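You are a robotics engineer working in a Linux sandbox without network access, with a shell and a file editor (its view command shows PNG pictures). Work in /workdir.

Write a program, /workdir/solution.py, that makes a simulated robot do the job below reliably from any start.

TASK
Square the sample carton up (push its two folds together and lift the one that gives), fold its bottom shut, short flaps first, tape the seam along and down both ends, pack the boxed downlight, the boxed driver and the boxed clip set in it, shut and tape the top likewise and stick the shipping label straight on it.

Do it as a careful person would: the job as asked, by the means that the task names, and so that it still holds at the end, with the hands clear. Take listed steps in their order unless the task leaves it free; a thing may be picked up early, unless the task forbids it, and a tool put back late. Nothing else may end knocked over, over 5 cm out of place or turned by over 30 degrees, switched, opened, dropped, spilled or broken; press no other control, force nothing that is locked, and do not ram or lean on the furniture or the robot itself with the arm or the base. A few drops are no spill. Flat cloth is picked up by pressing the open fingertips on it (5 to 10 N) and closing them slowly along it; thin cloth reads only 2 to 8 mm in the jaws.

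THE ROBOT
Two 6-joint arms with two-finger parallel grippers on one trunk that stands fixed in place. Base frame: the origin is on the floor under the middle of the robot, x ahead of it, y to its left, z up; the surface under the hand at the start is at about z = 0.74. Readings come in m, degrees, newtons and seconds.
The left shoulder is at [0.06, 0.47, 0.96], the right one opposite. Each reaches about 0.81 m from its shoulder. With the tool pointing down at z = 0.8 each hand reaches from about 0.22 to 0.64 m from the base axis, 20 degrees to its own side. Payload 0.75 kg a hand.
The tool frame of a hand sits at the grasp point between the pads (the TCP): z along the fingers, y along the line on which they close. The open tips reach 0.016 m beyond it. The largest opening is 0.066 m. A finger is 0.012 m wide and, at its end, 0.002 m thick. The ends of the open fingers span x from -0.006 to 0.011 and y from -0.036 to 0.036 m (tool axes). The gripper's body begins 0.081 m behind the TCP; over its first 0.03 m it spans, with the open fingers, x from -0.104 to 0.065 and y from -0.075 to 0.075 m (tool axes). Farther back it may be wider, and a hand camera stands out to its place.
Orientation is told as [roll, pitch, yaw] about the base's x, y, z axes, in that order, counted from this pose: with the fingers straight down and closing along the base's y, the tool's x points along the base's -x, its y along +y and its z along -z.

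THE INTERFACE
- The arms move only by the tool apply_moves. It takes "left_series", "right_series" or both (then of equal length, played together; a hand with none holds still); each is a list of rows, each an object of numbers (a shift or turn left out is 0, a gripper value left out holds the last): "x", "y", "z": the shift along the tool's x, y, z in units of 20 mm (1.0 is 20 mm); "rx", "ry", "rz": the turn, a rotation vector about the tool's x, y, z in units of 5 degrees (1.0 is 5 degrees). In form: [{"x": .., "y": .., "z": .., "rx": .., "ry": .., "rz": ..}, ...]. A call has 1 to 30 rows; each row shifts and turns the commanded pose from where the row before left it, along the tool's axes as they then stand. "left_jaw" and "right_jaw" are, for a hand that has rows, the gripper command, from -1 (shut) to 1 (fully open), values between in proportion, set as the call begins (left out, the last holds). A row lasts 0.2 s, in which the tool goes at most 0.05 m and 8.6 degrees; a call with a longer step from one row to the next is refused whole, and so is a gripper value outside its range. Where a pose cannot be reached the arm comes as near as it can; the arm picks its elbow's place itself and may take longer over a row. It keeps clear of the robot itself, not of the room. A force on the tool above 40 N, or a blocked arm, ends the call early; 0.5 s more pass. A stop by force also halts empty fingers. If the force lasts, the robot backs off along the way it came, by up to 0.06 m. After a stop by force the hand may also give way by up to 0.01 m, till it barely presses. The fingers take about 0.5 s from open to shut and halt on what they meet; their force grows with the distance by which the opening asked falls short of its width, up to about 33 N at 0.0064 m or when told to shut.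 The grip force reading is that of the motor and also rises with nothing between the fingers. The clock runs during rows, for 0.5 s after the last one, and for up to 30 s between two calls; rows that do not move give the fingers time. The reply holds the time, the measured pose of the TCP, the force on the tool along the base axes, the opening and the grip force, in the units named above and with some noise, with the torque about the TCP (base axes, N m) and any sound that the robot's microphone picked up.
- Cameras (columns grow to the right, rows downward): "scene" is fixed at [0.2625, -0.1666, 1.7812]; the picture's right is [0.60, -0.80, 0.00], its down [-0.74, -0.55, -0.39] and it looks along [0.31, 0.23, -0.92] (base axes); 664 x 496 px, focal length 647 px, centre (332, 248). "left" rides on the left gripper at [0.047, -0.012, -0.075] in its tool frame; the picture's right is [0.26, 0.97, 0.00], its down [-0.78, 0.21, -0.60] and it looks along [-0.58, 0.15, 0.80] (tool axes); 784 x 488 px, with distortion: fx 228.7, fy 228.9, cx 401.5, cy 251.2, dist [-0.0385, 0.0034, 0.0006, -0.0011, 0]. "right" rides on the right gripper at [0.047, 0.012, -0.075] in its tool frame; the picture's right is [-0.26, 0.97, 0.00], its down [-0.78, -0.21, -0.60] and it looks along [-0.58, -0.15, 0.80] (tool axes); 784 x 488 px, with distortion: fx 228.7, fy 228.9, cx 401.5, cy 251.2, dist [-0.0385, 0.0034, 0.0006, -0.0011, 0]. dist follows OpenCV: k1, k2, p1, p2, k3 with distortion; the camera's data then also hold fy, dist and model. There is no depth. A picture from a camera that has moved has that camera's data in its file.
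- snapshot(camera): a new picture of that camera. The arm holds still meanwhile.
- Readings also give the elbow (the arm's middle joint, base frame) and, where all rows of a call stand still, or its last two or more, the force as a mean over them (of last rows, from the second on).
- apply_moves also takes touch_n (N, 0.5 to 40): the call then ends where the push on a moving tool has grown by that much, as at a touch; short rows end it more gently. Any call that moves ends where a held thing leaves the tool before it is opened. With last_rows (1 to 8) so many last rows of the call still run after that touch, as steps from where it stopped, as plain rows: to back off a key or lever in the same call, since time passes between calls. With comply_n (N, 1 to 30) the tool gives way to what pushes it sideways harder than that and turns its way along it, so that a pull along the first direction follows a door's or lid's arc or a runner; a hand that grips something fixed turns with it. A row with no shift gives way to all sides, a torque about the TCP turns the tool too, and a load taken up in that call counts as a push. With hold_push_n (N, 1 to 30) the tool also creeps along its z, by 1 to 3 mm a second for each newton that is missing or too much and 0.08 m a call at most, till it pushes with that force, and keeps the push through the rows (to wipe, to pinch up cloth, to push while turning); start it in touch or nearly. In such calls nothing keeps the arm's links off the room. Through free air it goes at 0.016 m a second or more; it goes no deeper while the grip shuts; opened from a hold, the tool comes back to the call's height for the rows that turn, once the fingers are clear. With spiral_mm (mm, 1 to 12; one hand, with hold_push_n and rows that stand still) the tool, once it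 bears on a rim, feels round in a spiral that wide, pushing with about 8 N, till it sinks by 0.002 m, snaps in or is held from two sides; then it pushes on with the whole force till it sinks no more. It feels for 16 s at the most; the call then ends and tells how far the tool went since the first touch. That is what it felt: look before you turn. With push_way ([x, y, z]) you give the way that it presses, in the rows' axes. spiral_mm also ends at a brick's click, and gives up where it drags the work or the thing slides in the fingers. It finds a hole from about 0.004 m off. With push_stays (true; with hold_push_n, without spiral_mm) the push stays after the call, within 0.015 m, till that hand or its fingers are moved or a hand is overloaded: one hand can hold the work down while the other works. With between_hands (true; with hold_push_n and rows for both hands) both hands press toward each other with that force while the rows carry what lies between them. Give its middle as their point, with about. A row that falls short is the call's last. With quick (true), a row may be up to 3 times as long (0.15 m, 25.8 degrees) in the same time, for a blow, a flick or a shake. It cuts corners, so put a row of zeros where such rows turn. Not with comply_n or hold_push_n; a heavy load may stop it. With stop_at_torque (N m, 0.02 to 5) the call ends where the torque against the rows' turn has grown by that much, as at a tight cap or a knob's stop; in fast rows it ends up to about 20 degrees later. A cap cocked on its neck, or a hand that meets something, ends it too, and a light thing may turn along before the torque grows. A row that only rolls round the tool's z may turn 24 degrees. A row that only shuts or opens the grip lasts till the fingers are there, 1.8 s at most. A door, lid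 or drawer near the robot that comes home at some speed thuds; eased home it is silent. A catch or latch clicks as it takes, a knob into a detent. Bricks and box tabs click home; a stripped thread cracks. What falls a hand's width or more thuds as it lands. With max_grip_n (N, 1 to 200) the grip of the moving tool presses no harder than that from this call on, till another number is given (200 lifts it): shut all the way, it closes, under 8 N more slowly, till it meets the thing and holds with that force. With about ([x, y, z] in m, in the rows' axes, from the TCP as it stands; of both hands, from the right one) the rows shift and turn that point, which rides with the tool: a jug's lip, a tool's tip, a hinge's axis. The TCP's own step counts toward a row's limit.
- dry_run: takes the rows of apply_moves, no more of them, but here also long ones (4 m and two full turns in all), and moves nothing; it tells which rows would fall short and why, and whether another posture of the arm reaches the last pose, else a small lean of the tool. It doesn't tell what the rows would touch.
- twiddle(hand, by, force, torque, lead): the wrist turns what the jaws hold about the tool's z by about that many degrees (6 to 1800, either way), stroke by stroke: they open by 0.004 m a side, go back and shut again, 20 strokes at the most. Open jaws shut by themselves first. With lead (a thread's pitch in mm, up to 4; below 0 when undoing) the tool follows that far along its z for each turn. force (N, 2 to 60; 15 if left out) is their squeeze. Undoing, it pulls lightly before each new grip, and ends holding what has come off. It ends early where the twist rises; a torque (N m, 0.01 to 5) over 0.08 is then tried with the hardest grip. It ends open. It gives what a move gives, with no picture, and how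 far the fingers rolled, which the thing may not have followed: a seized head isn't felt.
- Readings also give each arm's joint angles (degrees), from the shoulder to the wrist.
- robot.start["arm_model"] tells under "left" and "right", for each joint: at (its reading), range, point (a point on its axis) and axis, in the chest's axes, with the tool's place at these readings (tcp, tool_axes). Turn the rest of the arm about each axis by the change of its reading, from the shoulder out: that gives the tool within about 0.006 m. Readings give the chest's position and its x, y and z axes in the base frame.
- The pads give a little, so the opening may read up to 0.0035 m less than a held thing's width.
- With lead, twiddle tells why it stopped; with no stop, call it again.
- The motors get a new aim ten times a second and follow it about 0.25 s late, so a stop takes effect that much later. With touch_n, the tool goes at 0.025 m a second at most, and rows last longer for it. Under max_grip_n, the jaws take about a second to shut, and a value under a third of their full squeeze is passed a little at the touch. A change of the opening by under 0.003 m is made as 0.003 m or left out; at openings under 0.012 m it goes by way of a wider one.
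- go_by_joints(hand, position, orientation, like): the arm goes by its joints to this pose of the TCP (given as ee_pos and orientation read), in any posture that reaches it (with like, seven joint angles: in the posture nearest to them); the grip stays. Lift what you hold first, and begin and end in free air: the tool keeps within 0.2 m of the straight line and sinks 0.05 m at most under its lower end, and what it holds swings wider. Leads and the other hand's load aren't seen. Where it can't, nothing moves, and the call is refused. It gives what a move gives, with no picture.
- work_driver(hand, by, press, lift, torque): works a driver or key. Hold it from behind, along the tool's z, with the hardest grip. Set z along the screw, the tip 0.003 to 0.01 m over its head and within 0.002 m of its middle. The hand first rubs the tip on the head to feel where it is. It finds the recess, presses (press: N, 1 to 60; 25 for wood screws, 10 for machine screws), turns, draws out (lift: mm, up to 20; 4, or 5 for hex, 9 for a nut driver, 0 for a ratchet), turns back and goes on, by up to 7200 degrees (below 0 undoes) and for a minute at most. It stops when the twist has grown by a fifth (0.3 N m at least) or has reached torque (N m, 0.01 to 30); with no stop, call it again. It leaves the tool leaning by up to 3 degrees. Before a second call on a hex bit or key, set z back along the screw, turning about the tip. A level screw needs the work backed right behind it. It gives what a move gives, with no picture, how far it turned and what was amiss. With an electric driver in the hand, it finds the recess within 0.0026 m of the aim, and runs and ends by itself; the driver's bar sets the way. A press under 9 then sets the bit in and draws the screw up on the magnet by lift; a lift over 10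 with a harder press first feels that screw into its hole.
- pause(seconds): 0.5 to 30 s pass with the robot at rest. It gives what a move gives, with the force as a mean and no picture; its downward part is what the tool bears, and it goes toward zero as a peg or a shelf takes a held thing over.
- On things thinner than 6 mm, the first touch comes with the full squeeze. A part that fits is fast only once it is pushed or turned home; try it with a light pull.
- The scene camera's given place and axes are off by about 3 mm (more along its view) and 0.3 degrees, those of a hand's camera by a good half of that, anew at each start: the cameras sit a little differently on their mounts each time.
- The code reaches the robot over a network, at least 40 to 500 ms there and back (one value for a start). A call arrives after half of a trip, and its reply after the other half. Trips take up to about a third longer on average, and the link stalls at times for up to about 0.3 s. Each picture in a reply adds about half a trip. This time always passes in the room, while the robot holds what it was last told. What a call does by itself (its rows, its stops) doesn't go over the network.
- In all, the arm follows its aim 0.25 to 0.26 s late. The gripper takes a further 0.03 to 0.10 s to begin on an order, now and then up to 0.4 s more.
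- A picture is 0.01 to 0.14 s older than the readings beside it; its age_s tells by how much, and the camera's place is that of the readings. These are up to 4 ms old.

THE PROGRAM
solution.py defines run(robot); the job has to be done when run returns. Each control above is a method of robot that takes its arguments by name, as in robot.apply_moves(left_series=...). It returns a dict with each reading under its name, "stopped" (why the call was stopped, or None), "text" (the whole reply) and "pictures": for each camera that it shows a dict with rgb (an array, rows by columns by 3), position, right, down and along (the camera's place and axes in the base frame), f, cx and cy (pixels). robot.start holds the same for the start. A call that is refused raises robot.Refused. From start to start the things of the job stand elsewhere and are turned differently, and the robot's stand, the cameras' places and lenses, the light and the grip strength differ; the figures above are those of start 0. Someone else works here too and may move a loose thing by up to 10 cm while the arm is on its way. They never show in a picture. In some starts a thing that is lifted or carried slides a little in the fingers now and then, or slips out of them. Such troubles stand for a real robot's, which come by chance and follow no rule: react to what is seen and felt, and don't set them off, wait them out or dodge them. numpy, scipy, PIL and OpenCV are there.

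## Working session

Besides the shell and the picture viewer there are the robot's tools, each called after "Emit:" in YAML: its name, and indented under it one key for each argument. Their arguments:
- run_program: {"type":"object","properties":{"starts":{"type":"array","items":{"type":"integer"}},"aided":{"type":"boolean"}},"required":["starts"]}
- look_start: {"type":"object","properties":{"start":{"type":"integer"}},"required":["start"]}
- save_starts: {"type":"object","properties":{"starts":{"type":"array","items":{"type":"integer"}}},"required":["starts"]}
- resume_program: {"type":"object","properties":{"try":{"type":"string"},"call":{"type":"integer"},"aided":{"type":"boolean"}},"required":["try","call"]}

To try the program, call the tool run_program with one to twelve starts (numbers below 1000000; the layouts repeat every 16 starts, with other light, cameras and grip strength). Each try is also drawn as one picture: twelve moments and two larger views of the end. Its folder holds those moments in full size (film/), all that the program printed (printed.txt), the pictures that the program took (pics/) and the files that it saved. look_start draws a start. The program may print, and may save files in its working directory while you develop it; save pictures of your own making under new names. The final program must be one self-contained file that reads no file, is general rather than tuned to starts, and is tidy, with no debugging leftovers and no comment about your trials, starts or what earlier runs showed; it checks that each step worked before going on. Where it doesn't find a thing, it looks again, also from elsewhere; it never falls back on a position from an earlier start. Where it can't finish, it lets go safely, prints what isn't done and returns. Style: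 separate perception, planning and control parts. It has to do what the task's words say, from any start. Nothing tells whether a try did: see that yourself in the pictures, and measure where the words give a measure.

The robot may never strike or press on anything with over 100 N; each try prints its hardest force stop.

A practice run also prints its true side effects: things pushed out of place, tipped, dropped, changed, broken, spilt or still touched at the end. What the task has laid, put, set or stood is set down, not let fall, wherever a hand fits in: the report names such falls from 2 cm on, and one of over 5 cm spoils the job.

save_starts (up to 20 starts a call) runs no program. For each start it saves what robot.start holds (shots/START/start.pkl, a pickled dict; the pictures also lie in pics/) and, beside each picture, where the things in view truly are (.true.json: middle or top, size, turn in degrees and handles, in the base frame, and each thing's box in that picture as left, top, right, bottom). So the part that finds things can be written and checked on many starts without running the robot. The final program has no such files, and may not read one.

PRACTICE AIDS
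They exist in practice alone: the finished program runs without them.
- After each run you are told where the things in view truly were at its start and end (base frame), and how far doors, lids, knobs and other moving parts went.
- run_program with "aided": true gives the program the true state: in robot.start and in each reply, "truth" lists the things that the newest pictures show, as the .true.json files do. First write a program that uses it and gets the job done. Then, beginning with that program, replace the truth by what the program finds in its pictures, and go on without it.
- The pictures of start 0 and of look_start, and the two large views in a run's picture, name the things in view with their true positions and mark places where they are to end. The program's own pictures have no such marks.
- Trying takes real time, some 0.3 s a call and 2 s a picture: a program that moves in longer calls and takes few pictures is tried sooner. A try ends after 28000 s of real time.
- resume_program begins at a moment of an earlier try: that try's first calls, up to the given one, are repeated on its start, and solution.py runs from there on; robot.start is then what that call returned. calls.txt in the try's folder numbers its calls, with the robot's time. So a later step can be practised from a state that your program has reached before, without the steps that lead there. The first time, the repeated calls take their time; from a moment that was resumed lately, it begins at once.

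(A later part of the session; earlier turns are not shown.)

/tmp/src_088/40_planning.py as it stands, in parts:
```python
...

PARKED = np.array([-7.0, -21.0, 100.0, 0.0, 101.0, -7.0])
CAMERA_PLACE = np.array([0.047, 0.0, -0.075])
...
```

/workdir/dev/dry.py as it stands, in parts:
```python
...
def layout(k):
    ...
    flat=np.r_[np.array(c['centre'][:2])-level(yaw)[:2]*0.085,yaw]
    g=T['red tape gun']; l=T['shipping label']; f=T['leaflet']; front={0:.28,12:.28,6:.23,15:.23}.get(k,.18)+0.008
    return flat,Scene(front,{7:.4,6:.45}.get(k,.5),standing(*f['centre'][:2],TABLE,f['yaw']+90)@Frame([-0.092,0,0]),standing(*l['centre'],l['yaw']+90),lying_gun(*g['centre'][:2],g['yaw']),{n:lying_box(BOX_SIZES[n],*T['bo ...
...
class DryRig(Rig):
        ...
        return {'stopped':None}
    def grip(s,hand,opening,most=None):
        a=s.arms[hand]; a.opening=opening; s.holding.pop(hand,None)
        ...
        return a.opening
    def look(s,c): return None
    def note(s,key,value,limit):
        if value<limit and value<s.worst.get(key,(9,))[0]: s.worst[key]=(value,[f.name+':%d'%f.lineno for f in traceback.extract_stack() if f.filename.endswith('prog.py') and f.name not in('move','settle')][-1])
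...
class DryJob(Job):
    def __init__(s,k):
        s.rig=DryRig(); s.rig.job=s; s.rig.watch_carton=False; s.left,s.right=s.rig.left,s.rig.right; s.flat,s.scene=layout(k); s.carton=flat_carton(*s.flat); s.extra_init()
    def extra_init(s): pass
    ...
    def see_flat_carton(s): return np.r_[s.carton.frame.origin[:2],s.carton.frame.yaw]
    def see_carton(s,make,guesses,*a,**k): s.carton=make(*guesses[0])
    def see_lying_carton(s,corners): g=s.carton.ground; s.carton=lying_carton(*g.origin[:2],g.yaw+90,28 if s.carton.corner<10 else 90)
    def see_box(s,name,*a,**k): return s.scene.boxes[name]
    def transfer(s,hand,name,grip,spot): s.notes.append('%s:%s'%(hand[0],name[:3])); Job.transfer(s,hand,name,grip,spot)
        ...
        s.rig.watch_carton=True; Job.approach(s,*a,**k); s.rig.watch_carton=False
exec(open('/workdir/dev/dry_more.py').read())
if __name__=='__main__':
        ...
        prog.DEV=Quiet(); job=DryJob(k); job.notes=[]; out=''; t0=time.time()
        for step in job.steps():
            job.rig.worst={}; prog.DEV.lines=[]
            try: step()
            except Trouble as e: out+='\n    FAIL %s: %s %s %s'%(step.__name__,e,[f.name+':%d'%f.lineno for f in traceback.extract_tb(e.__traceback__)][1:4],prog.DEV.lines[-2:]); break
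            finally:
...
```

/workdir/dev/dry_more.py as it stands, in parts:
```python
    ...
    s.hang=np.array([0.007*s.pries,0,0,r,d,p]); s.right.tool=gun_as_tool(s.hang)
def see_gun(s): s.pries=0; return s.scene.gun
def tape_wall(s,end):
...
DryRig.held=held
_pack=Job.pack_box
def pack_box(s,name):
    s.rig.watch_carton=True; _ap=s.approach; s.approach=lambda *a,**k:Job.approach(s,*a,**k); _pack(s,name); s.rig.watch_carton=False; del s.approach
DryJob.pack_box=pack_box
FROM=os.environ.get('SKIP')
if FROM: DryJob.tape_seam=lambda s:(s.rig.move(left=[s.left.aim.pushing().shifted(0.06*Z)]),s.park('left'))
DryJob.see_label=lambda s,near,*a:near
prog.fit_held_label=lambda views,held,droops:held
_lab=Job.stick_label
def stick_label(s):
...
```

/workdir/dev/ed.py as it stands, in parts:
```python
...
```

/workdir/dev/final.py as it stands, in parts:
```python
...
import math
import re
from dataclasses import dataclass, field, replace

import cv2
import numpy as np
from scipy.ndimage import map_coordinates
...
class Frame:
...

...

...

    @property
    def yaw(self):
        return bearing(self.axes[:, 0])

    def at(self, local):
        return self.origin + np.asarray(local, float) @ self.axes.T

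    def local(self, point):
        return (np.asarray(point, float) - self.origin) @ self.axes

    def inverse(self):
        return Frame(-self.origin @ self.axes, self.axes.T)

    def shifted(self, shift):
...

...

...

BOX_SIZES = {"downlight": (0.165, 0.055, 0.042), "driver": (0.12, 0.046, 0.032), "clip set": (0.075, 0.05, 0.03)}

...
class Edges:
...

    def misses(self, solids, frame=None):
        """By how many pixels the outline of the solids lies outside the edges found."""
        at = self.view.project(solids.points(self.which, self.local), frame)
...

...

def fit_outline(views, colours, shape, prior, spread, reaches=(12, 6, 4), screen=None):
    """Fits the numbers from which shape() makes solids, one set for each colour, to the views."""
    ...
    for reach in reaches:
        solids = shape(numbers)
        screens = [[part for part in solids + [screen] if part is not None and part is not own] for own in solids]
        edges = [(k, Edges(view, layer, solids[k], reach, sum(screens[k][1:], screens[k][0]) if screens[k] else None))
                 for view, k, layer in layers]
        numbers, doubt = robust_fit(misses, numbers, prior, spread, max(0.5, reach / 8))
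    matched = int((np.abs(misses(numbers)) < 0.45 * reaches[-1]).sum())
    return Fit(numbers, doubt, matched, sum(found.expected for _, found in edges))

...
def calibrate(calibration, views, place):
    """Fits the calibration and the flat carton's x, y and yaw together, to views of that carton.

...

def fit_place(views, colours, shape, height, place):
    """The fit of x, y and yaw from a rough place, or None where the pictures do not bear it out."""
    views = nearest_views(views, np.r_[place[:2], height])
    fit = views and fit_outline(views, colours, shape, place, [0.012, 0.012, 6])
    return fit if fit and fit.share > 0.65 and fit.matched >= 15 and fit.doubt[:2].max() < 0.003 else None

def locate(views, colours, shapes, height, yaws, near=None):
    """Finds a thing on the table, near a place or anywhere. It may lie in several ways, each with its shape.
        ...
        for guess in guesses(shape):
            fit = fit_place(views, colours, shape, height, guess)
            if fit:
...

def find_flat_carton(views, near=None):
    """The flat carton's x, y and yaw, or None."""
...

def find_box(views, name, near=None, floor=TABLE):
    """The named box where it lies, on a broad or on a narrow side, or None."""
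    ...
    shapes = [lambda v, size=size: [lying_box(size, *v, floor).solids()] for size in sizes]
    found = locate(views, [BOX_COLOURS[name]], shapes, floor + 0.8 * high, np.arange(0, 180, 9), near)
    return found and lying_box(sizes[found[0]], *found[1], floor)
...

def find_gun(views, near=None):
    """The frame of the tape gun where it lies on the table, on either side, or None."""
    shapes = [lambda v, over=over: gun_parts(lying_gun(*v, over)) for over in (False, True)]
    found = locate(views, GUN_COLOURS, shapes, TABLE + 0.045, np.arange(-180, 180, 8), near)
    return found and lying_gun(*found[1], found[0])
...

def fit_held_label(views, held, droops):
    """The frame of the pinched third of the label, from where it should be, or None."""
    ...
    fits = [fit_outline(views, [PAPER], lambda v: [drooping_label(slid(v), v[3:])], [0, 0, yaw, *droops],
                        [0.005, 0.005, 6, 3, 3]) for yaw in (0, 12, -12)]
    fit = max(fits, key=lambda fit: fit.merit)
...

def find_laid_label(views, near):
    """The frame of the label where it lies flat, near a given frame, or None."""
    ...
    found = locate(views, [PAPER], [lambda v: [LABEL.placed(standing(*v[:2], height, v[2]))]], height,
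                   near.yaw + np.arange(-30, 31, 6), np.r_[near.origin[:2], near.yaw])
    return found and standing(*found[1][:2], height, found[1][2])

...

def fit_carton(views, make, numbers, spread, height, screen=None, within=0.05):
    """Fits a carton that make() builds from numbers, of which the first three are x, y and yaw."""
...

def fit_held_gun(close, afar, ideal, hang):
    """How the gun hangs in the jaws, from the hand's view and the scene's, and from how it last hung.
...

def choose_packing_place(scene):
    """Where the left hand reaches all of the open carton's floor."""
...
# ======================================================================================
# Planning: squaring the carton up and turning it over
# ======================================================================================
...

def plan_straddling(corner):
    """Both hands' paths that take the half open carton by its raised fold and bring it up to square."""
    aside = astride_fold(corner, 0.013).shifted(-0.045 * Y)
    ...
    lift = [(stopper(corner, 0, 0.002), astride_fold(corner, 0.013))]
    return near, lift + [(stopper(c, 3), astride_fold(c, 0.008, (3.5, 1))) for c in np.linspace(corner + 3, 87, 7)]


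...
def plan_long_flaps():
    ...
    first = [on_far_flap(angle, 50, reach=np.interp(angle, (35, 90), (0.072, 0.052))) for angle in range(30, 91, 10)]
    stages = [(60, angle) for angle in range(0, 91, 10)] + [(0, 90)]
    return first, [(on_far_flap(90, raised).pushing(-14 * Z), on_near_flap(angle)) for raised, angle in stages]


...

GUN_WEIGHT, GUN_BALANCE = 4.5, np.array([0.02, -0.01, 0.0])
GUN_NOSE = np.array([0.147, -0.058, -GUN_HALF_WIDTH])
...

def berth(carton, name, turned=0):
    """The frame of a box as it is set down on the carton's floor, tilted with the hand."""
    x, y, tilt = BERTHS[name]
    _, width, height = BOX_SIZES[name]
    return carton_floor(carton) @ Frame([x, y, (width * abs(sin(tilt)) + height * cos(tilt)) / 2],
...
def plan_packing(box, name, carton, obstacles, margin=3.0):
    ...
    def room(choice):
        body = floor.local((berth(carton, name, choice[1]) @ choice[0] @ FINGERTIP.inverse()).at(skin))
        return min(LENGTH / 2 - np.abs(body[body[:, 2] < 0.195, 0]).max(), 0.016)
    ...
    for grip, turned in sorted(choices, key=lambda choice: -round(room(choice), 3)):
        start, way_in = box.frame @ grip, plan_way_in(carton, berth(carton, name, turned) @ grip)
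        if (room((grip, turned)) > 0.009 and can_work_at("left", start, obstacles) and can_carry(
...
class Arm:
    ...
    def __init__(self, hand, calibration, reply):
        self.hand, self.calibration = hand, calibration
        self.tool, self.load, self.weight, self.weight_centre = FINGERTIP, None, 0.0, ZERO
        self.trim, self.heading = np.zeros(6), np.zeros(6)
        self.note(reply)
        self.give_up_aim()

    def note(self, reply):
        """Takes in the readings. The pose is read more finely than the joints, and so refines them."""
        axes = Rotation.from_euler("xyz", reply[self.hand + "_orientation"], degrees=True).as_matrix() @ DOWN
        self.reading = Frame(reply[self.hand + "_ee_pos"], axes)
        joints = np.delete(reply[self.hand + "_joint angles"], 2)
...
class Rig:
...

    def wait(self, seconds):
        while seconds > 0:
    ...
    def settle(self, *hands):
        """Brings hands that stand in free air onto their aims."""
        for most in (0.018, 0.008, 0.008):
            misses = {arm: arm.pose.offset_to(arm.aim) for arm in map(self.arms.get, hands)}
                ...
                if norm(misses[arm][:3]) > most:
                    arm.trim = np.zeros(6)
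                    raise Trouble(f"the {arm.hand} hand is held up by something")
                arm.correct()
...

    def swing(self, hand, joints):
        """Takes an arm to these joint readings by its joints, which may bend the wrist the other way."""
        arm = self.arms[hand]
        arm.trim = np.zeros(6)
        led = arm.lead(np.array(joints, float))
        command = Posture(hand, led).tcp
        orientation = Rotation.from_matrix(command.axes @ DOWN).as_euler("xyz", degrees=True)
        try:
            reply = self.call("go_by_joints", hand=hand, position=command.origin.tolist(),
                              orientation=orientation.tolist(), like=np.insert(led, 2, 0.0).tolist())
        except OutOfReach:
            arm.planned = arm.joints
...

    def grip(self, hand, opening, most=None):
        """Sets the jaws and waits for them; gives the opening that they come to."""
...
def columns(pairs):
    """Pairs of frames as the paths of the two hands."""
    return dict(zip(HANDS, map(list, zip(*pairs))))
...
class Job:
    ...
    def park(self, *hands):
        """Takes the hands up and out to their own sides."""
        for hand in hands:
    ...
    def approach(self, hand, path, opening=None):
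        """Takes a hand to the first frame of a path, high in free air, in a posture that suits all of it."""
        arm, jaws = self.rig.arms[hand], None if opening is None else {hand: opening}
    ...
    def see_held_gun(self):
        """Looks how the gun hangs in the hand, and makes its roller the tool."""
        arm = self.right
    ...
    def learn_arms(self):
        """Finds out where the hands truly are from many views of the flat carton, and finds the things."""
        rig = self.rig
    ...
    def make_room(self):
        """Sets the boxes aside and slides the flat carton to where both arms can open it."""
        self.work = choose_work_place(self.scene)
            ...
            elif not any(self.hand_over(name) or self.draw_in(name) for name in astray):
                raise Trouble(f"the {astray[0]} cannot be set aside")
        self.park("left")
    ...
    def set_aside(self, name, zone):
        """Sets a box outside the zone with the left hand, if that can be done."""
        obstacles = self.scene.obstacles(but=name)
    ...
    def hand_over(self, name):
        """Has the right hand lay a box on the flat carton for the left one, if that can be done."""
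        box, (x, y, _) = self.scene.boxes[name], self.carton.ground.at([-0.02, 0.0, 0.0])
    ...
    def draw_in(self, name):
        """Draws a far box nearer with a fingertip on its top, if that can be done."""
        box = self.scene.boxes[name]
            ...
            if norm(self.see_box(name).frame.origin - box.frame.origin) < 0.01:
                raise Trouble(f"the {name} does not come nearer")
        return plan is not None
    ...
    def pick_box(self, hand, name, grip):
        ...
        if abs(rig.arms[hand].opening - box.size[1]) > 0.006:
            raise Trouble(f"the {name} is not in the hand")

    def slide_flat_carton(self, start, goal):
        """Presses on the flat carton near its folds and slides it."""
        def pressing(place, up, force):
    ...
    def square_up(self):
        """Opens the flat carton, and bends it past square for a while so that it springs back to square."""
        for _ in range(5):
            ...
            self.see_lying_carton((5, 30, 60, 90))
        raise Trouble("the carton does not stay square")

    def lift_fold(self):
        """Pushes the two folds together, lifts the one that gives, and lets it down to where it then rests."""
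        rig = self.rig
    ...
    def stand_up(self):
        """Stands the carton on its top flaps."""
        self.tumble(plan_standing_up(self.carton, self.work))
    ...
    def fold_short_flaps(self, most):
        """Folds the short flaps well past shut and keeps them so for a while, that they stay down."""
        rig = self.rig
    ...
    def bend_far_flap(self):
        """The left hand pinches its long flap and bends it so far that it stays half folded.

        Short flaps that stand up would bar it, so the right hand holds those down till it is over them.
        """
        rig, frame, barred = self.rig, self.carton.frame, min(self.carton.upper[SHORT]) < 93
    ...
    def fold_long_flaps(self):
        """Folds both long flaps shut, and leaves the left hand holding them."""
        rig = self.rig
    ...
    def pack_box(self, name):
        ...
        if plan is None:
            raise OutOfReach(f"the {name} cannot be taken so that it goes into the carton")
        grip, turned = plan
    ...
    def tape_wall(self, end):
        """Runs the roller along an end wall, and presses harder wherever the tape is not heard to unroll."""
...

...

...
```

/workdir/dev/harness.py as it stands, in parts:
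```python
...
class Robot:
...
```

```bash
cd /workdir; cat > /tmp/e.py <<'EOF'
from ed import *
sub('10_geometry','import re\nfrom dataclasses import dataclass, field, replace\n','import re\nfrom contextlib import suppress\nfrom dataclasses import dataclass, field, replace\nfrom functools import partial\n')
# ---- shapes
sub('20_shapes','''    @property
    def ground(self):''','''    @property
    def lies(self):
        return self.frame.axes[2, 2] < 0.5

    @property
    def closed_below(self):
        return self.lower[0] > 45

    def with_flaps(self, *upper):
        return replace(self, upper=np.array(upper, float))

    @property
    def ground(self):''')
# ---- perception
sub('30_perception','''    def misses(self, solids, frame=None):
''','''    def agreeing(self, solids, pixels, metres):
        """How many of the edges found lie this near to the outline of the solids."""
        far = np.linalg.norm(solids.points(self.which, self.local) - self.view.frame.origin, axis=1)
        return int((np.abs(self.misses(solids)) < np.maximum(pixels, metres * self.view.focal[0] / far)).sum())

    def misses(self, solids, frame=None):
''')
sub('30_perception','reaches=(12, 6, 4), screen=None):','reaches=(12, 6, 4), screen=None, slack=0.0):')
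sub('30_perception','''    matched = int((np.abs(misses(numbers)) < 0.45 * reaches[-1]).sum())
''','''    solids = shape(numbers)
    matched = sum(found.agreeing(solids[k], 0.45 * reaches[-1], slack) for k, found in edges)
''')
sub('30_perception','def fit_place(views, colours, shape, height, place):','def fit_place(views, colours, shape, height, place, screen=None):')
sub('30_perception','fit_outline(views, colours, shape, place, [0.012, 0.012, 6])','fit_outline(views, colours, shape, place, [0.012, 0.012, 6], screen=screen, slack=0.0018)')
sub('30_perception','def locate(views, colours, shapes, height, yaws, near=None):','def locate(views, colours, shapes, height, yaws, near=None, screen=None):')
sub('30_perception','fit = fit_place(views, colours, shape, height, guess)','fit = fit_place(views, colours, shape, height, guess, screen)')
between('30_perception','def find_flat_carton(','def find_box(','''def flat_shape(place):
    return [flat_carton(*place).solids()]


def guess_flat_carton(views):
    """Roughly the flat carton's x, y and yaw, from views whose cameras are not yet known well."""
    found = find_flat_carton([view for view in views if view.camera == "scene"])
    return search_table(views, [CARD], flat_shape, TABLE, np.arange(30, 151, 4), 1)[0] if found is None else found


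def find_flat_carton(views, near=None, screen=None):
    """The flat carton's x, y and yaw, or None."""
    found = locate(views, [CARD], [flat_shape], TABLE, np.arange(30, 151, 4), near, screen)
    return found and found[1]


''')
sub('30_perception','def find_box(views, name, near=None, floor=TABLE):','def find_box(views, name, near=None, floor=TABLE, screen=None):')
sub('30_perception','np.arange(0, 180, 9), near)','np.arange(0, 180, 9), near, screen)')
sub('30_perception','def find_gun(views, near=None):','def find_gun(views, near=None, screen=None):')
sub('30_perception','np.arange(-180, 180, 8), near)','np.arange(-180, 180, 8), near, screen)')
sub('30_perception','def fit_held_label(views, held, droops):','def fit_held_label(views, held, droops, screen):')
sub('30_perception','[0.005, 0.005, 6, 3, 3]) for yaw','[0.005, 0.005, 6, 3, 3], screen=screen) for yaw')
sub('30_perception','def find_laid_label(views, near):','def find_laid_label(views, near, screen):')
sub('30_perception','np.r_[near.origin[:2], near.yaw])\n    return found and standing','np.r_[near.origin[:2], near.yaw], screen)\n    return found and standing')
between('30_perception','def fit_carton(','def fit_held_gun(','''def carton_numbers(carton):
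    """The numbers by which a carton is fitted, x, y and yaw first; their spread; and what makes a carton of them."""
    def upright(x, y, yaw, corner, *upper):
        return upright_carton(x, y, yaw, corner, upper, carton.closed_below)

    if carton.lies:
        return np.r_[carton.ground.origin[:2], carton.ground.yaw + 90, carton.corner], [0.012, 0.012, 6, 12], lying_carton
    return (np.r_[carton.frame.origin[:2], carton.frame.yaw, carton.corner, carton.upper],
            np.r_[0.012, 0.012, 6, 3, np.where(carton.upper > 85, 2, 6)], upright)


def find_carton(views, guesses, screen):
    """The carton that fits the views best, from guesses of how it stands, the likeliest first; or None."""
    def fitted(guess, searching):
        numbers, spread, make = carton_numbers(guess)
        places = [numbers[:3]] if not searching else search_near(
            views, [CARD], lambda place: [make(*place, *numbers[3:]).solids()], guess.frame.origin[2],
            numbers[2] + np.arange(-32, 33, 4), numbers, 0.13)
        fits = [fit_outline(views, [CARD], lambda values: [make(*values).solids()], np.r_[place, numbers[3:]], spread,
                            (14, 8, 5, 4), screen, 0.0025) for place in places]
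        return [(fit.merit * (1.04 if guess is guesses[0] else 1), fit, make(*fit.numbers)) for fit in fits]

    found = []
    for searching in (False, True):
        found += [option for guess in guesses for option in fitted(guess, searching)]
        _, fit, carton = max(found, key=lambda option: option[0])
        if fit.share > 0.8:
            break
    DEV.fits = "%d/%d doubt %.1f %s" % (fit.matched, fit.expected, fit.doubt[:2].max() * 1000, [int(f[0]) for f in found])  #dev
    return carton if fit.share > 0.6 and fit.matched >= 40 and fit.doubt[:2].max() < 0.0015 else None


def colour_at(view, colour, points, screen):
    """How much of the colour the view shows at each point; not a number where it does not show the point."""
    eye, at = view.frame.origin, view.project(points).T[::-1]
    shown = view.sees(points) & (screen.hits(eye, points - eye) > 1) & (map_coordinates(view.clear, at, order=0) > 0)
    return np.where(shown, map_coordinates(view.layer(colour)[0], at, order=1), np.nan)


def seen_inside(views, carton, name):
    """How much of a box is to be seen in the open carton, as a share of its top."""
    length, width, height = BOX_SIZES[name]
    grid = itertools.product(np.arange(-LENGTH / 2, LENGTH / 2, CELL), np.arange(-WIDTH / 2, WIDTH / 2, CELL))
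    points = carton.frame.at([(x, y, height - SHORT_HINGE) for x, y in grid])
    cells = max(np.nansum(colour_at(view, BOX_COLOURS[name], points, carton.solids())) for view in views)
    return cells * CELL ** 2 / (length * width)


''')
# ---- planning
sub('40_planning','PARKED = np.array([-7.0, -21.0, 100.0, 0.0, 101.0, -7.0])','# A parked hand is up at its own side, and its camera looks at the middle of the table.\nPARKED = np.array([-7.0, -21.0, 100.0, 0.0, 101.0, -77.0])')
open('/workdir/dev/src/40_planning.py','a').write('''

def lookouts(hand, target):
    """Poses at the hand's own side, clear of the upright carton, from which its camera sees the target."""
    s = SIDE[hand]
    eyes = [np.array([x, s * y, z]) for x, y, z in ((0.24, 0.3, 1.15), (0.44, 0.28, 1.14), (0.42, 0.5, 1.1))]
    return [peering(eye, target, bearing((eye - target) * [1, 1, 0] - 0.15 * X)) for eye in eyes]
''')
sub('44_plan_carton','''def plan_straddling(corner):
    """Both hands' paths that take the half open carton by its raised fold and bring it up to square."""''','''def plan_straddling(corner, slide):
    """Both hands' paths that take the half open carton by its raised fold and bring it up to square,
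    while they slide it so far to the right."""''')
sub('44_plan_carton','''    return near, lift + [(stopper(c, 3), astride_fold(c, 0.008, (3.5, 1))) for c in np.linspace(corner + 3, 87, 7)]
''','''    for c, slid in zip(np.linspace(corner + 3, 87, 7), np.linspace(0, slide, 7)):
        lift.append((stopper(c, 3).shifted(-slid * Y), astride_fold(c, 0.008, (3.5, 1)).shifted(-slid * Y)))
    return near, lift
''')
sub('46_plan_flaps','''    stages = [(60, angle) for angle in range(0, 91, 10)] + [(0, 90)]
    return first, [(on_far_flap(90, raised).pushing(-14 * Z), on_near_flap(angle)) for raised, angle in stages]
''','''    stages = [(60, on_near_flap(angle)) for angle in range(0, 91, 10)] + [(0, on_near_flap(90))]
    return first, [(on_far_flap(90, raised).pushing(-14 * Z - right.push * Y), right) for raised, right in stages]
''')
sub('48_plan_packing','''def berth(carton, name, turned=0):''','''def berth(carton, name, size, turned):''')
sub('48_plan_packing','_, width, height = BOX_SIZES[name]','_, width, height = size')
sub('48_plan_packing','berth(carton, name, choice[1])','berth(carton, name, box.size, choice[1])')
sub('48_plan_packing','berth(carton, name, turned) @ grip','berth(carton, name, box.size, turned) @ grip')
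# ---- control
sub('50_control','''        self.tool, self.load, self.weight, self.weight_centre = FINGERTIP, None, 0.0, ZERO
        self.trim, self.heading = np.zeros(6), np.zeros(6)
        self.note(reply)
        self.give_up_aim()
''','''        self.trim, self.heading = np.zeros(6), np.zeros(6)
        self.note(reply)
        self.give_up_aim()
        self.unload()

    def unload(self):
        self.tool, self.load, self.weight, self.weight_centre = FINGERTIP, None, 0.0, ZERO
''')
sub('50_control','''    @property
    def tcp(self):''','''    @property
    def parked(self):
        return norm(self.planned - PARKED) < 5

    @property
    def tcp(self):''')
sub('50_control','''    def wait(self, seconds):''','''    def look_around(self, *hands):
        """Views from the scene camera, from the parked hands and from the named ones."""
        return [self.look(camera) for camera in ("scene",) + HANDS
                if camera not in HANDS or camera in hands or self.arms[camera].parked]

    def wait(self, seconds):''')
sub('50_control','for most in (0.018, 0.008, 0.008):','for most in (0.025, 0.008, 0.008):')
between('50_control','    def swing(self, hand, joints):','        arm.trim = np.zeros(6)\n        led','''    def swing(self, hand, joints):
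        """Takes an arm to these joint readings by its joints, which may bend the wrist the other way.
        Where the robot finds no way there, it goes in stages."""
        try:
            self.go_by_joints(self.arms[hand], joints)
        except OutOfReach:
            for stage in np.linspace(self.arms[hand].joints, joints, 4)[1:]:
                self.go_by_joints(self.arms[hand], stage)

    def go_by_joints(self, arm, joints):
''')
sub('50_control','command = Posture(hand, led).tcp','command = Posture(arm.hand, led).tcp')
sub('50_control','"go_by_joints", hand=hand,','"go_by_joints", hand=arm.hand,')
between('50_control','    def grip(self, hand, opening, most=None):',None,'''    def grip(self, hand, opening):
        """Sets the jaws and waits for them."""
        self.call("apply_moves", **{hand + "_series": [{}] * 4, hand + "_jaw": 2 * opening / WIDEST - 1})
''')
EOF
./py /tmp/e.py; grep -n "most=\|max_grip" dev/src/*.py
cat > dev/src/60_job.py <<'EOF'


# ======================================================================================
# The job
# ======================================================================================

def columns(pairs):
    """Pairs of frames as the paths of the two hands."""
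    return dict(zip(HANDS, map(list, zip(*pairs))))


def placed(frame, pairs):
    return columns([(frame @ left, frame @ right) for left, right in pairs])


def place_of(frame):
    return np.r_[frame.origin[:2], frame.yaw]


class Job:
    """The steps of the job, and what is known of the things. A step may be begun anew after a trouble."""

    def __init__(self, robot):
        self.rig = Rig(robot)
        self.left, self.right = self.rig.left, self.rig.right
        self.scene = self.work = self.carton = None
        self.expected = []
        self.box_grip = self.gun_home = self.gun_lift = self.hang = self.label_grip = None

    def steps(self):
        return [("finding the things", self.learn_arms),
                ("making room", self.make_room),
                ("squaring the carton up", self.square_up),
                ("standing it up", self.stand_up),
                ("folding the bottom's short flaps", self.fold_short_flaps),
                ("shutting and taping the bottom", self.seal),
                ("turning the carton over", self.turn_over),
                *[("packing the " + name, partial(self.pack, name)) for name in BOX_SIZES],
                ("folding the top's short flaps", self.fold_short_flaps),
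                ("shutting and taping the top", self.seal),
                ("laying the label on", self.lay_label),
                ("pressing the label on", self.press_label)]

    # ---- troubles

    def persist(self, step, hands=HANDS, tries=3):
        """Does a step. After a trouble it lets go with these hands, looks at the carton, and begins anew."""
        for tried in range(1, tries + 1):
            try:
                if tried > 1 and self.scene:
                    self.see_carton()
                return step()
            except Exception as trouble:
                DEV.trouble(self)  #dev
                print("Trouble:", trouble)
                for hand in hands[::-1]:
                    self.let_go(hand)
                if tried == tries:
                    raise

    def let_go(self, hand):
        """Puts back what a hand still holds, opens it, backs it off and parks it."""
        rig, arm = self.rig, self.rig.arms[hand]
        with suppress(Trouble):
            if arm.load == "tape gun" and arm.opening > 0.012:
                self.put_gun_back()
            elif arm.load in BOX_SIZES and arm.opening > 0.02:
                rig.move(**{hand: [arm.aim.shifted(Z * max(0.0, TABLE + 0.26 - arm.aim.origin[2]))]}, speed=0.08)
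                self.set_down(hand, self.scene.boxes[arm.load], above=0.2)
        arm.unload()
        if not arm.parked:
            with suppress(Trouble):
                rig.grip(hand, min(WIDEST, arm.opening + 0.015))
                rig.move(**{hand: [arm.aim.pushing().shifted(0.01 * Z - 0.04 * arm.aim.axes[:, 2])]}, speed=0.05)
            with suppress(Trouble):
                self.park(hand)

    # ---- getting about

    def park(self, *hands):
        """Takes the hands up and out to their own sides."""
        for arm in (self.rig.arms[hand] for hand in hands if not self.rig.arms[hand].parked):
            home = self.rig.calibration.true_tcp(arm.hand, PARKED) @ arm.tool
            raised = arm.aim.pushing().shifted(Z * max(0.0, 1.06 - arm.aim.origin[2]))
            aside = raised.shifted((home.origin - raised.origin) * [0.5, 0.7, 0])
            paths = ([raised, home], [home]) if arm.planned[4] > 0 else ()
            for path in (*paths, [raised, aside], [aside], [raised]):
                if arm.can_follow(path):
                    self.rig.move(**{arm.hand: path}, speed=0.24)
                    break
            self.rig.swing(arm.hand, PARKED)

    def approach(self, hand, path, opening=None):
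        """Takes a hand to the first frame of a path, high in free air, in a posture that suits all of it."""
        arm, jaws = self.rig.arms[hand], None if opening is None else {hand: opening}
        top = max(arm.aim.origin[2], path[0].origin[2])
        way = [frame.pushing().shifted(Z * (top - frame.origin[2])) for frame in (arm.aim, path[0])]
        if not arm.can_follow(way + path):
            self.park(hand)
            way = [path[0]]
            if not arm.can_follow(path):
                self.rig.swing(hand, arm.posture_for(path))
        self.rig.move(**{hand: way + path[:1]}, speed=0.24, jaws=jaws)

    # ---- looking

    def tour(self, hand, poses):
        """The views of a parked hand from those of the poses that it reaches."""
        views = []
        for pose in poses:
            if self.rig.arms[hand].can_follow([pose]):
                self.rig.move(**{hand: [pose]}, speed=0.24, jaws={hand: WIDEST})
                views.append(self.rig.look(hand))
        self.park(hand)
        return views

    def search(self, what, find, near, views=None):
        """What find() makes of the views. Where that is nothing, the parked hands look again from elsewhere."""
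        views = views or self.rig.look_around()
        found = find(views)
        for hand in sorted(HANDS, key=lambda hand: -SIDE[hand] * near[1]):
            if found is None and self.rig.arms[hand].parked:
                DEV.log("ELSEWHERE", what, hand, getattr(DEV, "fits", ""))  #dev
                views += self.tour(hand, lookouts(hand, near))
                found = find(views)
        if found is None:
            raise Trouble(f"the {what} is not to be seen")
        return found

    def see_flat_carton(self):
        find = partial(find_flat_carton, near=place_of(self.carton.frame), screen=self.scene.obstacles())
        place = self.search("flat carton", find, self.carton.frame.origin)
        self.carton = flat_carton(*place)
        DEV.carton(self, "flat")  #dev
        return place

    def see_carton(self):
        """Looks whether the carton has become as expected or is as it was, and how it stands."""
        guesses = self.expected + [self.carton]
        find = partial(find_carton, guesses=guesses, screen=self.scene.obstacles())
        self.carton, self.expected = self.search("carton", find, guesses[0].frame.origin), []
        DEV.carton(self, "seen " + DEV.fits)  #dev

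    def see_box(self, name, views=None):
        def find(views):
            return (find_box(views, name, place_of(known.frame), known.floor, screen)
                    or find_box(views, name, screen=screen))

        known, screen = self.scene.boxes[name], self.scene.obstacles(but=name) + self.carton.solids()
        box = self.search(name, find, known.frame.origin, views)
        box.frame = box.frame.turned(turn(Z, 180 * (box.frame.axes[:, 0] @ known.frame.axes[:, 0] < 0)))
        self.scene.boxes[name] = box
        DEV.things("est %s %.0f" % ((box.frame.origin * 1000).round(), box.frame.yaw), name)  #dev
        return box

    def see_gun(self, views=None):
        def find(views):
            return find_gun(views, place_of(self.scene.gun), screen) or find_gun(views, screen=screen)

        screen = self.scene.obstacles(but="gun") + self.carton.solids()
        self.scene.gun = self.search("tape gun", find, self.scene.gun.origin, views)
        DEV.things("est %s %.0f" % ((self.scene.gun.origin * 1000).round(), self.scene.gun.yaw), "gun")  #dev
        return self.scene.gun

    def see_held_gun(self):
        """Looks how the gun hangs in the hand, and makes its roller the tool."""
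        arm = self.right
        fit = fit_held_gun(self.rig.look("right"), self.rig.look("scene"), arm.tcp @ GUN_GRIP.inverse(), self.hang)
        DEV.log("   in hand", fit.numbers * [1e3, 1e3, 1e3, 1, 1, 1], fit.matched, fit.expected)  #dev
        if arm.opening < 0.012:
            raise Trouble("the tape gun is not in the hand")
        if fit.share > 0.33:
            self.hang = fit.numbers
        arm.tool = gun_as_tool(self.hang)

    def see_label(self, near, views=None):
        find = partial(find_laid_label, near=near, screen=self.carton.solids())
        label = self.search("label", find, near.origin, views)
        DEV.things("est %s %.1f" % ((label.origin * 1000).round(), label.yaw), "shipping")  #dev
        return label

    def learn_arms(self):
        """Finds out where the hands truly are from many views of the flat carton, and finds the things."""
        rig = self.rig
        views = [rig.look("scene")]
        for hand in HANDS:
            rig.swing(hand, PARKED)
        views += rig.look_around()
        rig.calibration.learn_tints(views)
        place = guess_flat_carton([rig.calibration.correct(view) for view in views])
        for hand in HANDS:
            views += self.tour(hand, calibration_tour(hand, np.r_[place[:2], TABLE]))
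        place, shares = calibrate(rig.calibration, views, place)
        DEV.log("cal", place * [1000, 1000, 1], (np.array(shares) * 100).astype(int), *[rig.calibration.of_arm(h)[0] for h in HANDS])  #dev
        if sorted(shares)[3] < 0.55:
            raise Trouble("the views of the carton do not agree")
        self.carton = flat_carton(*place)
        DEV.carton(self, "flat")  #dev
        left, right = (np.array([0.45, y, TABLE]) for y in (0.25, -0.35))
        self.scene = Scene(*find_table(views), self.search("label", find_label, right, views),
                           self.search("tape gun", find_gun, right, views),
                           {name: self.search(name, partial(find_box, name=name), left, views) for name in BOX_SIZES})
        DEV.log("table", self.scene.front, self.scene.left, self.scene.leaflet.origin * 1000)  #dev

    # ---- making room

    def make_room(self):
        """Sets the boxes aside and slides the flat carton to where both arms can open it."""
        views = self.rig.look_around()
        for name in BOX_SIZES:
            self.see_box(name, views)
        self.work = choose_work_place(self.scene)
        start, goal = self.see_flat_carton(), choose_flat_place(self.scene, self.work)
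        zone = work_zone(self.scene, [start, (start + goal) / 2, goal])
        astray = [name for name, box in self.scene.boxes.items()
                  if zone.distance(box.solids().skin()).min() < 0 or not is_handy(self.scene, name, box)]
        while astray:
            moved = next((name for name in astray if self.set_aside(name, zone)), None)
            if moved:
                astray.remove(moved)
            elif not any(self.hand_over(name) or self.draw_in(name) for name in astray):
                raise Trouble(f"the {astray[0]} cannot be set aside")
        self.park("left")
        start = self.see_flat_carton()
        if norm((start - goal) / [0.012, 0.015, 5]) > 1:
            self.slide_flat_carton(start, goal)
            if norm((self.see_flat_carton() - goal) / [0.025, 0.03, 10]) > 1:
                raise Trouble("the flat carton has not slid to its place")

    def set_aside(self, name, zone):
        """Sets a box outside the zone with the left hand, if that can be done."""
        obstacles = self.scene.obstacles(but=name)
        if not self.carton.lies:
            obstacles = obstacles + self.carton.solids()
        plan = plan_transfer("left", self.scene.boxes[name], storage_places(self.scene, name, zone), obstacles)
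        if plan:
            self.transfer("left", name, *plan)
        return plan is not None

    def hand_over(self, name):
        """Has the right hand lay a box on the flat carton for the left one, if that can be done."""
        box, (x, y, _) = self.scene.boxes[name], self.carton.ground.at([-0.02, 0.0, 0.0])
        spots = [lying_box(box.size, x, y, box.frame.yaw + turned, TABLE + 0.011) for turned in (0, 30, -30, 60, -60)]
        plan = plan_transfer("right", box, spots, self.scene.obstacles(but=name)) if box.floor < TABLE + 0.005 else None
        if plan:
            self.park("left")
            self.transfer("right", name, *plan)
            self.park("right")
        return plan is not None

    def draw_in(self, name):
        """Draws a far box nearer with a fingertip on its top, if that can be done."""
        rig, box = self.rig, self.scene.boxes[name]
        plan = plan_drawing_in(box, self.scene.obstacles(but=name))
        if plan:
            tips, pull = plan
            self.approach("left", [hover_over(tips).pushing(), tips], WIDEST)
            if norm(self.see_box(name, rig.look_around("left")).frame.origin - box.frame.origin) > 0.01:
                raise Trouble(f"the {name} has been moved")
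            rig.move(left=[tips.shifted(0.008 * Z).pushing()], settle=True)
            tips = tips.shifted(-Z * rig.press(-Z, left=tips)["left"])
            rig.move(left=[tips.shifted(pull)], speed=0.03)
            DEV.hands(self, "drawn")  #dev
            rig.move(left=[hover_over(tips.shifted(pull)).pushing()])
            self.scene.boxes[name] = Box(box.frame.shifted(pull), box.size)
            if norm(self.see_box(name, rig.look_around("left")).frame.origin - box.frame.origin) < 0.01:
                raise Trouble(f"the {name} does not come nearer")
        return plan is not None

    def transfer(self, hand, name, grip, spot):
        self.pick_box(hand, name, grip)
        self.set_down(hand, spot)
        if norm(self.see_box(name, self.rig.look_around(hand)).frame.origin - spot.frame.origin) > 0.025:
            raise Trouble(f"the {name} does not lie where it was set")

    def pick_box(self, hand, name, grip):
        rig, arm, known = self.rig, self.rig.arms[hand], self.scene.boxes[name]
        self.approach(hand, [hover_over(known.frame @ grip), known.frame @ grip], WIDEST)
        box = self.see_box(name, rig.look_around(hand))
        if norm(known.frame.offset_to(box.frame) / ([0.012] * 3 + [10] * 3)) > 1:
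            raise Trouble(f"the {name} has been moved")
        tips = box.frame @ grip
        rig.move(**{hand: [hover_over(tips), tips.shifted(-0.035 * tips.axes[:, 2])]}, settle=True)
        rig.move(**{hand: [tips]}, speed=0.06, settle=True)
        rig.grip(hand, 0.0)
        DEV.hands(self, "at " + name)  #dev
        arm.load, self.box_grip = name, aligned(grip)
        rig.move(**{hand: [hover_over(tips)]})
        DEV.hands(self, "has " + name)  #dev
        if abs(arm.opening - box.size[1]) > 0.006:
            raise Trouble(f"the {name} is not in the hand")

    def set_down(self, hand, spot, above=0.0):
        """Carries the box that a hand holds to a spot, and sets it down there."""
        rig, arm, tips = self.rig, self.rig.arms[hand], spot.frame @ self.box_grip
        way = carrying(hand, arm.aim, hover_over(tips).shifted(above * Z))
        rig.move(**{hand: way + [tips.shifted(0.015 * Z)]}, settle=True)
        rig.move(**{hand: [tips.shifted(0.001 * Z)]}, speed=0.04)
        rig.grip(hand, WIDEST)
        self.scene.boxes[arm.load] = spot
        arm.unload()
        rig.move(**{hand: [hover_over(tips)]})

    def slide_flat_carton(self, start, goal):
        """Presses on the flat carton near its folds and slides it."""
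        course = [pressing_flat(place, 0, 8) for place in [start] + plan_slide(self.scene, start, goal)]
        above = [pressing_flat(start, 0.08, 0), pressing_flat(start, 0.01, 0)]
        for hand, path in columns(above + course).items():
            self.approach(hand, path, 0.0)
        self.rig.move(**columns(above[1:]), settle=True)
        lower = self.rig.press(-Z, **dict(zip(HANDS, course[0])))
        self.rig.move(**{hand: [tips.shifted(-lower[hand] * Z) for tips in path]
                         for hand, path in columns(course[1:]).items()}, speed=0.04)
        DEV.hands(self, "slid %s" % lower)  #dev
        self.rig.move(**columns([pressing_flat(goal, 0.005, 0), pressing_flat(goal, 0.08, 0)]), speed=0.06)
        self.carton = flat_carton(*goal)
        self.park(*HANDS)

    # ---- squaring the carton up and turning it

    def square_up(self):
        """Opens the flat carton, and bends it past square for a while so that it springs back to square."""
        for _ in range(4):
            if self.carton.corner > 82:
                return
            if self.carton.corner < 16:
                self.lift_fold()
            else:
                self.overbend()
            self.park(*HANDS)
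            self.see_carton()
        raise Trouble("the carton does not stay square")

    def expect_lying(self, ground, *corners):
        self.expected = [lying_carton(*ground.origin[:2], ground.yaw + 90, corner) for corner in corners]

    def lift_fold(self):
        """Pushes the two folds together, lifts the one that gives, and lets it down to where it then rests."""
        rig = self.rig
        near, lift, lower = (placed(self.carton.ground, part) for part in plan_opening())
        for hand in HANDS:
            self.approach(hand, near[hand] + lift[hand], 0.0)
        self.expect_lying(self.carton.ground, 30, 55)
        rig.move(**{hand: near[hand][1:2] for hand in HANDS}, settle=True)
        rig.move(**{hand: near[hand][2:] for hand in HANDS}, speed=0.04, settle=True)
        rig.move(**lift, speed=0.025)
        DEV.peek(self, "arc")  #dev
        rig.wait(15)
        rig.move(**lower, speed=0.06)

    def overbend(self):
        def slid(far):
            return self.carton.ground @ Frame(-far * Y)

        rig = self.rig
        slide = first_good(np.arange(0, 0.13, 0.02), lambda far: self.right.best_spare(
            [slid(far - 0.015) @ tips for tips in plan_overbend()[0]]), 8.0)
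        DEV.log("   slide", slide)  #dev
        near, lift = (placed(self.carton.ground, part) for part in plan_straddling(self.carton.corner, slide))
        for hand, opening in zip(HANDS, (0.0, STRADDLE - 0.004)):
            self.approach(hand, near[hand] + lift[hand], opening)
        self.expect_lying(slid(slide), 90, 65, 40)
        rig.move(**near, settle=True)
        rig.move(**lift, speed=0.035)
        DEV.peek(self, "square")  #dev
        ground = slid(slide - (self.left.pose.origin - self.left.aim.origin) @ self.carton.ground.axes[:, 1])
        ground = ground.shifted(-Z * (rig.press(-Z, right=ground @ astride_fold(88, 0, (3.5, -14)))["right"] + 0.001))
        rig.move(left=[ground @ at_fold(0.2, 0.04, -43), ground @ at_fold(0.3, 0.28, -30)])
        there, back = ([ground @ frame for frame in part] for part in plan_overbend())
        rig.move(right=there, speed=0.03, jaws={"right": STRADDLE})
        DEV.peek(self, "over")  #dev
        rig.wait(45)
        rig.move(right=back, speed=0.06, jaws={"right": STRADDLE + 0.004})

    def tumble(self, plan, goal):
        rig, paths = self.rig, {hand: plan.paths(hand) for hand in HANDS}
        for hand, opening in zip(HANDS, (WIDEST, 0.0)):
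            self.approach(hand, sum(paths[hand], []), opening)
        self.expected = [goal]
        for stage, speed in enumerate((0.15, 0.02, 0.06, 0.06)):
            rig.move(**{hand: paths[hand][stage] for hand in HANDS}, speed=speed, settle=stage == 0)
            DEV.peek(self, "tumble %d" % stage) if stage == 2 else None  #dev
        self.park(*HANDS)
        self.see_carton()

    def stand_up(self):
        """Stands the carton on its top flaps."""
        if self.carton.lies:
            self.tumble(plan_standing_up(self.carton, self.work), upright_carton(*self.work, 90))
        if self.carton.lies:
            raise Trouble("the carton has not stood up")

    def turn_over(self):
        goal = upright_carton(*choose_packing_place(self.scene), 180, closed_below=True)
        if not self.carton.closed_below:
            self.tumble(plan_flip(self.carton, goal), goal)
        if not self.carton.closed_below:
            raise Trouble("the carton has not turned over")

    def place_carton(self, place, yaw):
        """Pinches a long flap and draws the upright carton over the table, unless it already stands there."""
        rig = self.rig
        for _ in range(3):
            start = self.carton.frame
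            goal = standing(*place, start.origin[2], yaw)
            if norm(start.offset_to(goal) / ([0.02] * 3 + [7] * 3)) < 1:
                return
            path = first_good((plan_drag(start, goal, *pinch) for pinch in PINCHES), self.right.best_spare, 8.0)
            self.approach("right", path, 0.04)
            rig.move(right=path[1:2], speed=0.08, settle=True)
            self.expected = [replace(self.carton, frame=start.blend(goal, share)) for share in (1, 0.5)]
            rig.grip("right", 0.0)
            rig.move(right=path[1:-1], speed=0.04)
            rig.grip("right", 0.04)
            rig.move(right=path[-1:])
            self.park("right")
            self.see_carton()
        raise Trouble("the carton cannot be drawn to its place")

    # ---- the flaps

    def fold_short_flaps(self):
        """Folds the short flaps well past shut and keeps them so for a while, that they stay down."""
        rig, (most, rest) = self.rig, (126, 75) if self.carton.closed_below else (156, 99)
        if min(self.carton.upper[SHORT]) > 60:
            return
        self.place_carton(self.work, 90)
        near, fold, away = ({hand: [self.carton.frame @ tips for tips in plan_short_flap(hand, most)[k]]
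                             for hand in HANDS} for k in range(3))
        for hand in HANDS:
            self.approach(hand, near[hand] + fold[hand], 0.0)
        rig.move(**near, settle=True)
        self.expected = [self.carton.with_flaps(*short, 0, 0) for short in ((rest, rest), (rest, 20), (20, rest))]
        rig.move(**fold, speed=0.04)
        DEV.peek(self, "shorts")  #dev
        rig.wait(50)
        rig.move(**away, speed=0.08)
        self.park(*HANDS)
        self.see_carton()
        if min(self.carton.upper[SHORT]) < 60:
            raise Trouble("a short flap does not stay down")

    def bend_far_flap(self):
        """The left hand pinches its long flap and bends it so far that it stays half folded.

        Short flaps that stand up would bar it, so the right hand holds those down till it is over them.
        """
        rig, frame, barred = self.rig, self.carton.frame, min(self.carton.upper[SHORT]) < 93
        wedge = [frame @ wedging(z) for z in (0.12, 0.04, -0.032)]
        near = [frame @ pinching_far_flap(0, 0.07).shifted(up * Z) for up in (0.04, 0.0)]
        bend = [frame @ pinching_far_flap(angle) for angle in (0, 10, 20, 30, 42, 53, 64, 75)]
        self.approach("left", near + bend, 0.04)
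        rig.move(left=near[1:], settle=True)
        if barred:
            self.approach("right", wedge, WIDEST)
            rig.move(right=wedge[1:2], settle=True)
            rig.move(right=wedge[2:], speed=0.03)
            DEV.peek(self, "wedged")  #dev
        rig.move(left=bend[:1], speed=0.06, settle=True)
        rig.grip("left", 0.0)
        self.expected = [self.carton.with_flaps(*np.maximum(self.carton.upper[SHORT], 87), 0, 38)]
        rig.move(left=bend[:5], speed=0.03)
        if barred:
            rig.grip("right", 0.03)
            rig.move(right=wedge[1::-1] + [wedge[0].shifted(0.12 * frame.axes[:, 1])], speed=0.08)
        rig.move(left=bend[5:], speed=0.03)
        DEV.peek(self, "onward")  #dev
        rig.wait(40)
        rig.move(left=bend[:3:-1], speed=0.04)
        rig.grip("left", 0.03)
        rig.move(left=[frame @ pinching_far_flap(42, 0.07)], speed=0.06)
        self.park(*HANDS)
        self.see_carton()
        if self.carton.upper[3] < 25:
            raise Trouble("the long flap does not stay bent")

    def come_to_flap(self, hand, near, fold):
        near = [self.carton.frame @ tips for tips in near]
        self.approach(hand, near + fold, WIDEST if hand == "left" else 0.0)
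        self.rig.move(**{hand: near}, settle=True)

    def fold_long_flaps(self):
        """Folds both long flaps shut, and leaves the left hand holding them."""
        rig = self.rig
        if self.carton.upper[2] < 15:
            self.place_carton(self.work, SEAM)
        if self.carton.upper[3] < 25:
            self.bend_far_flap()
        frame, (first, pairs) = self.carton.frame, plan_long_flaps()
        first, fold = [frame @ tips for tips in first], placed(frame, pairs)
        self.come_to_flap("left", way_to_flap(on_far_flap, 25), first + fold["left"])
        self.expected = [self.carton.with_flaps(90, 90, *long) for long in ((90, 90), (40, 90), (90, 45), (45, 45))]
        rig.move(left=first + fold["left"][:1], speed=0.03)
        DEV.peek(self, "first")  #dev
        self.come_to_flap("right", way_to_flap(on_near_flap), fold["right"])
        rig.move(**fold, speed=0.03)
        DEV.peek(self, "longs")  #dev
        rig.press(-Z, left=frame @ holding_seam(13))
        rig.move(right=[self.right.aim.pushing().shifted(frame.axes @ [-0.03, 0.09, 0.09])])
        self.park("right")
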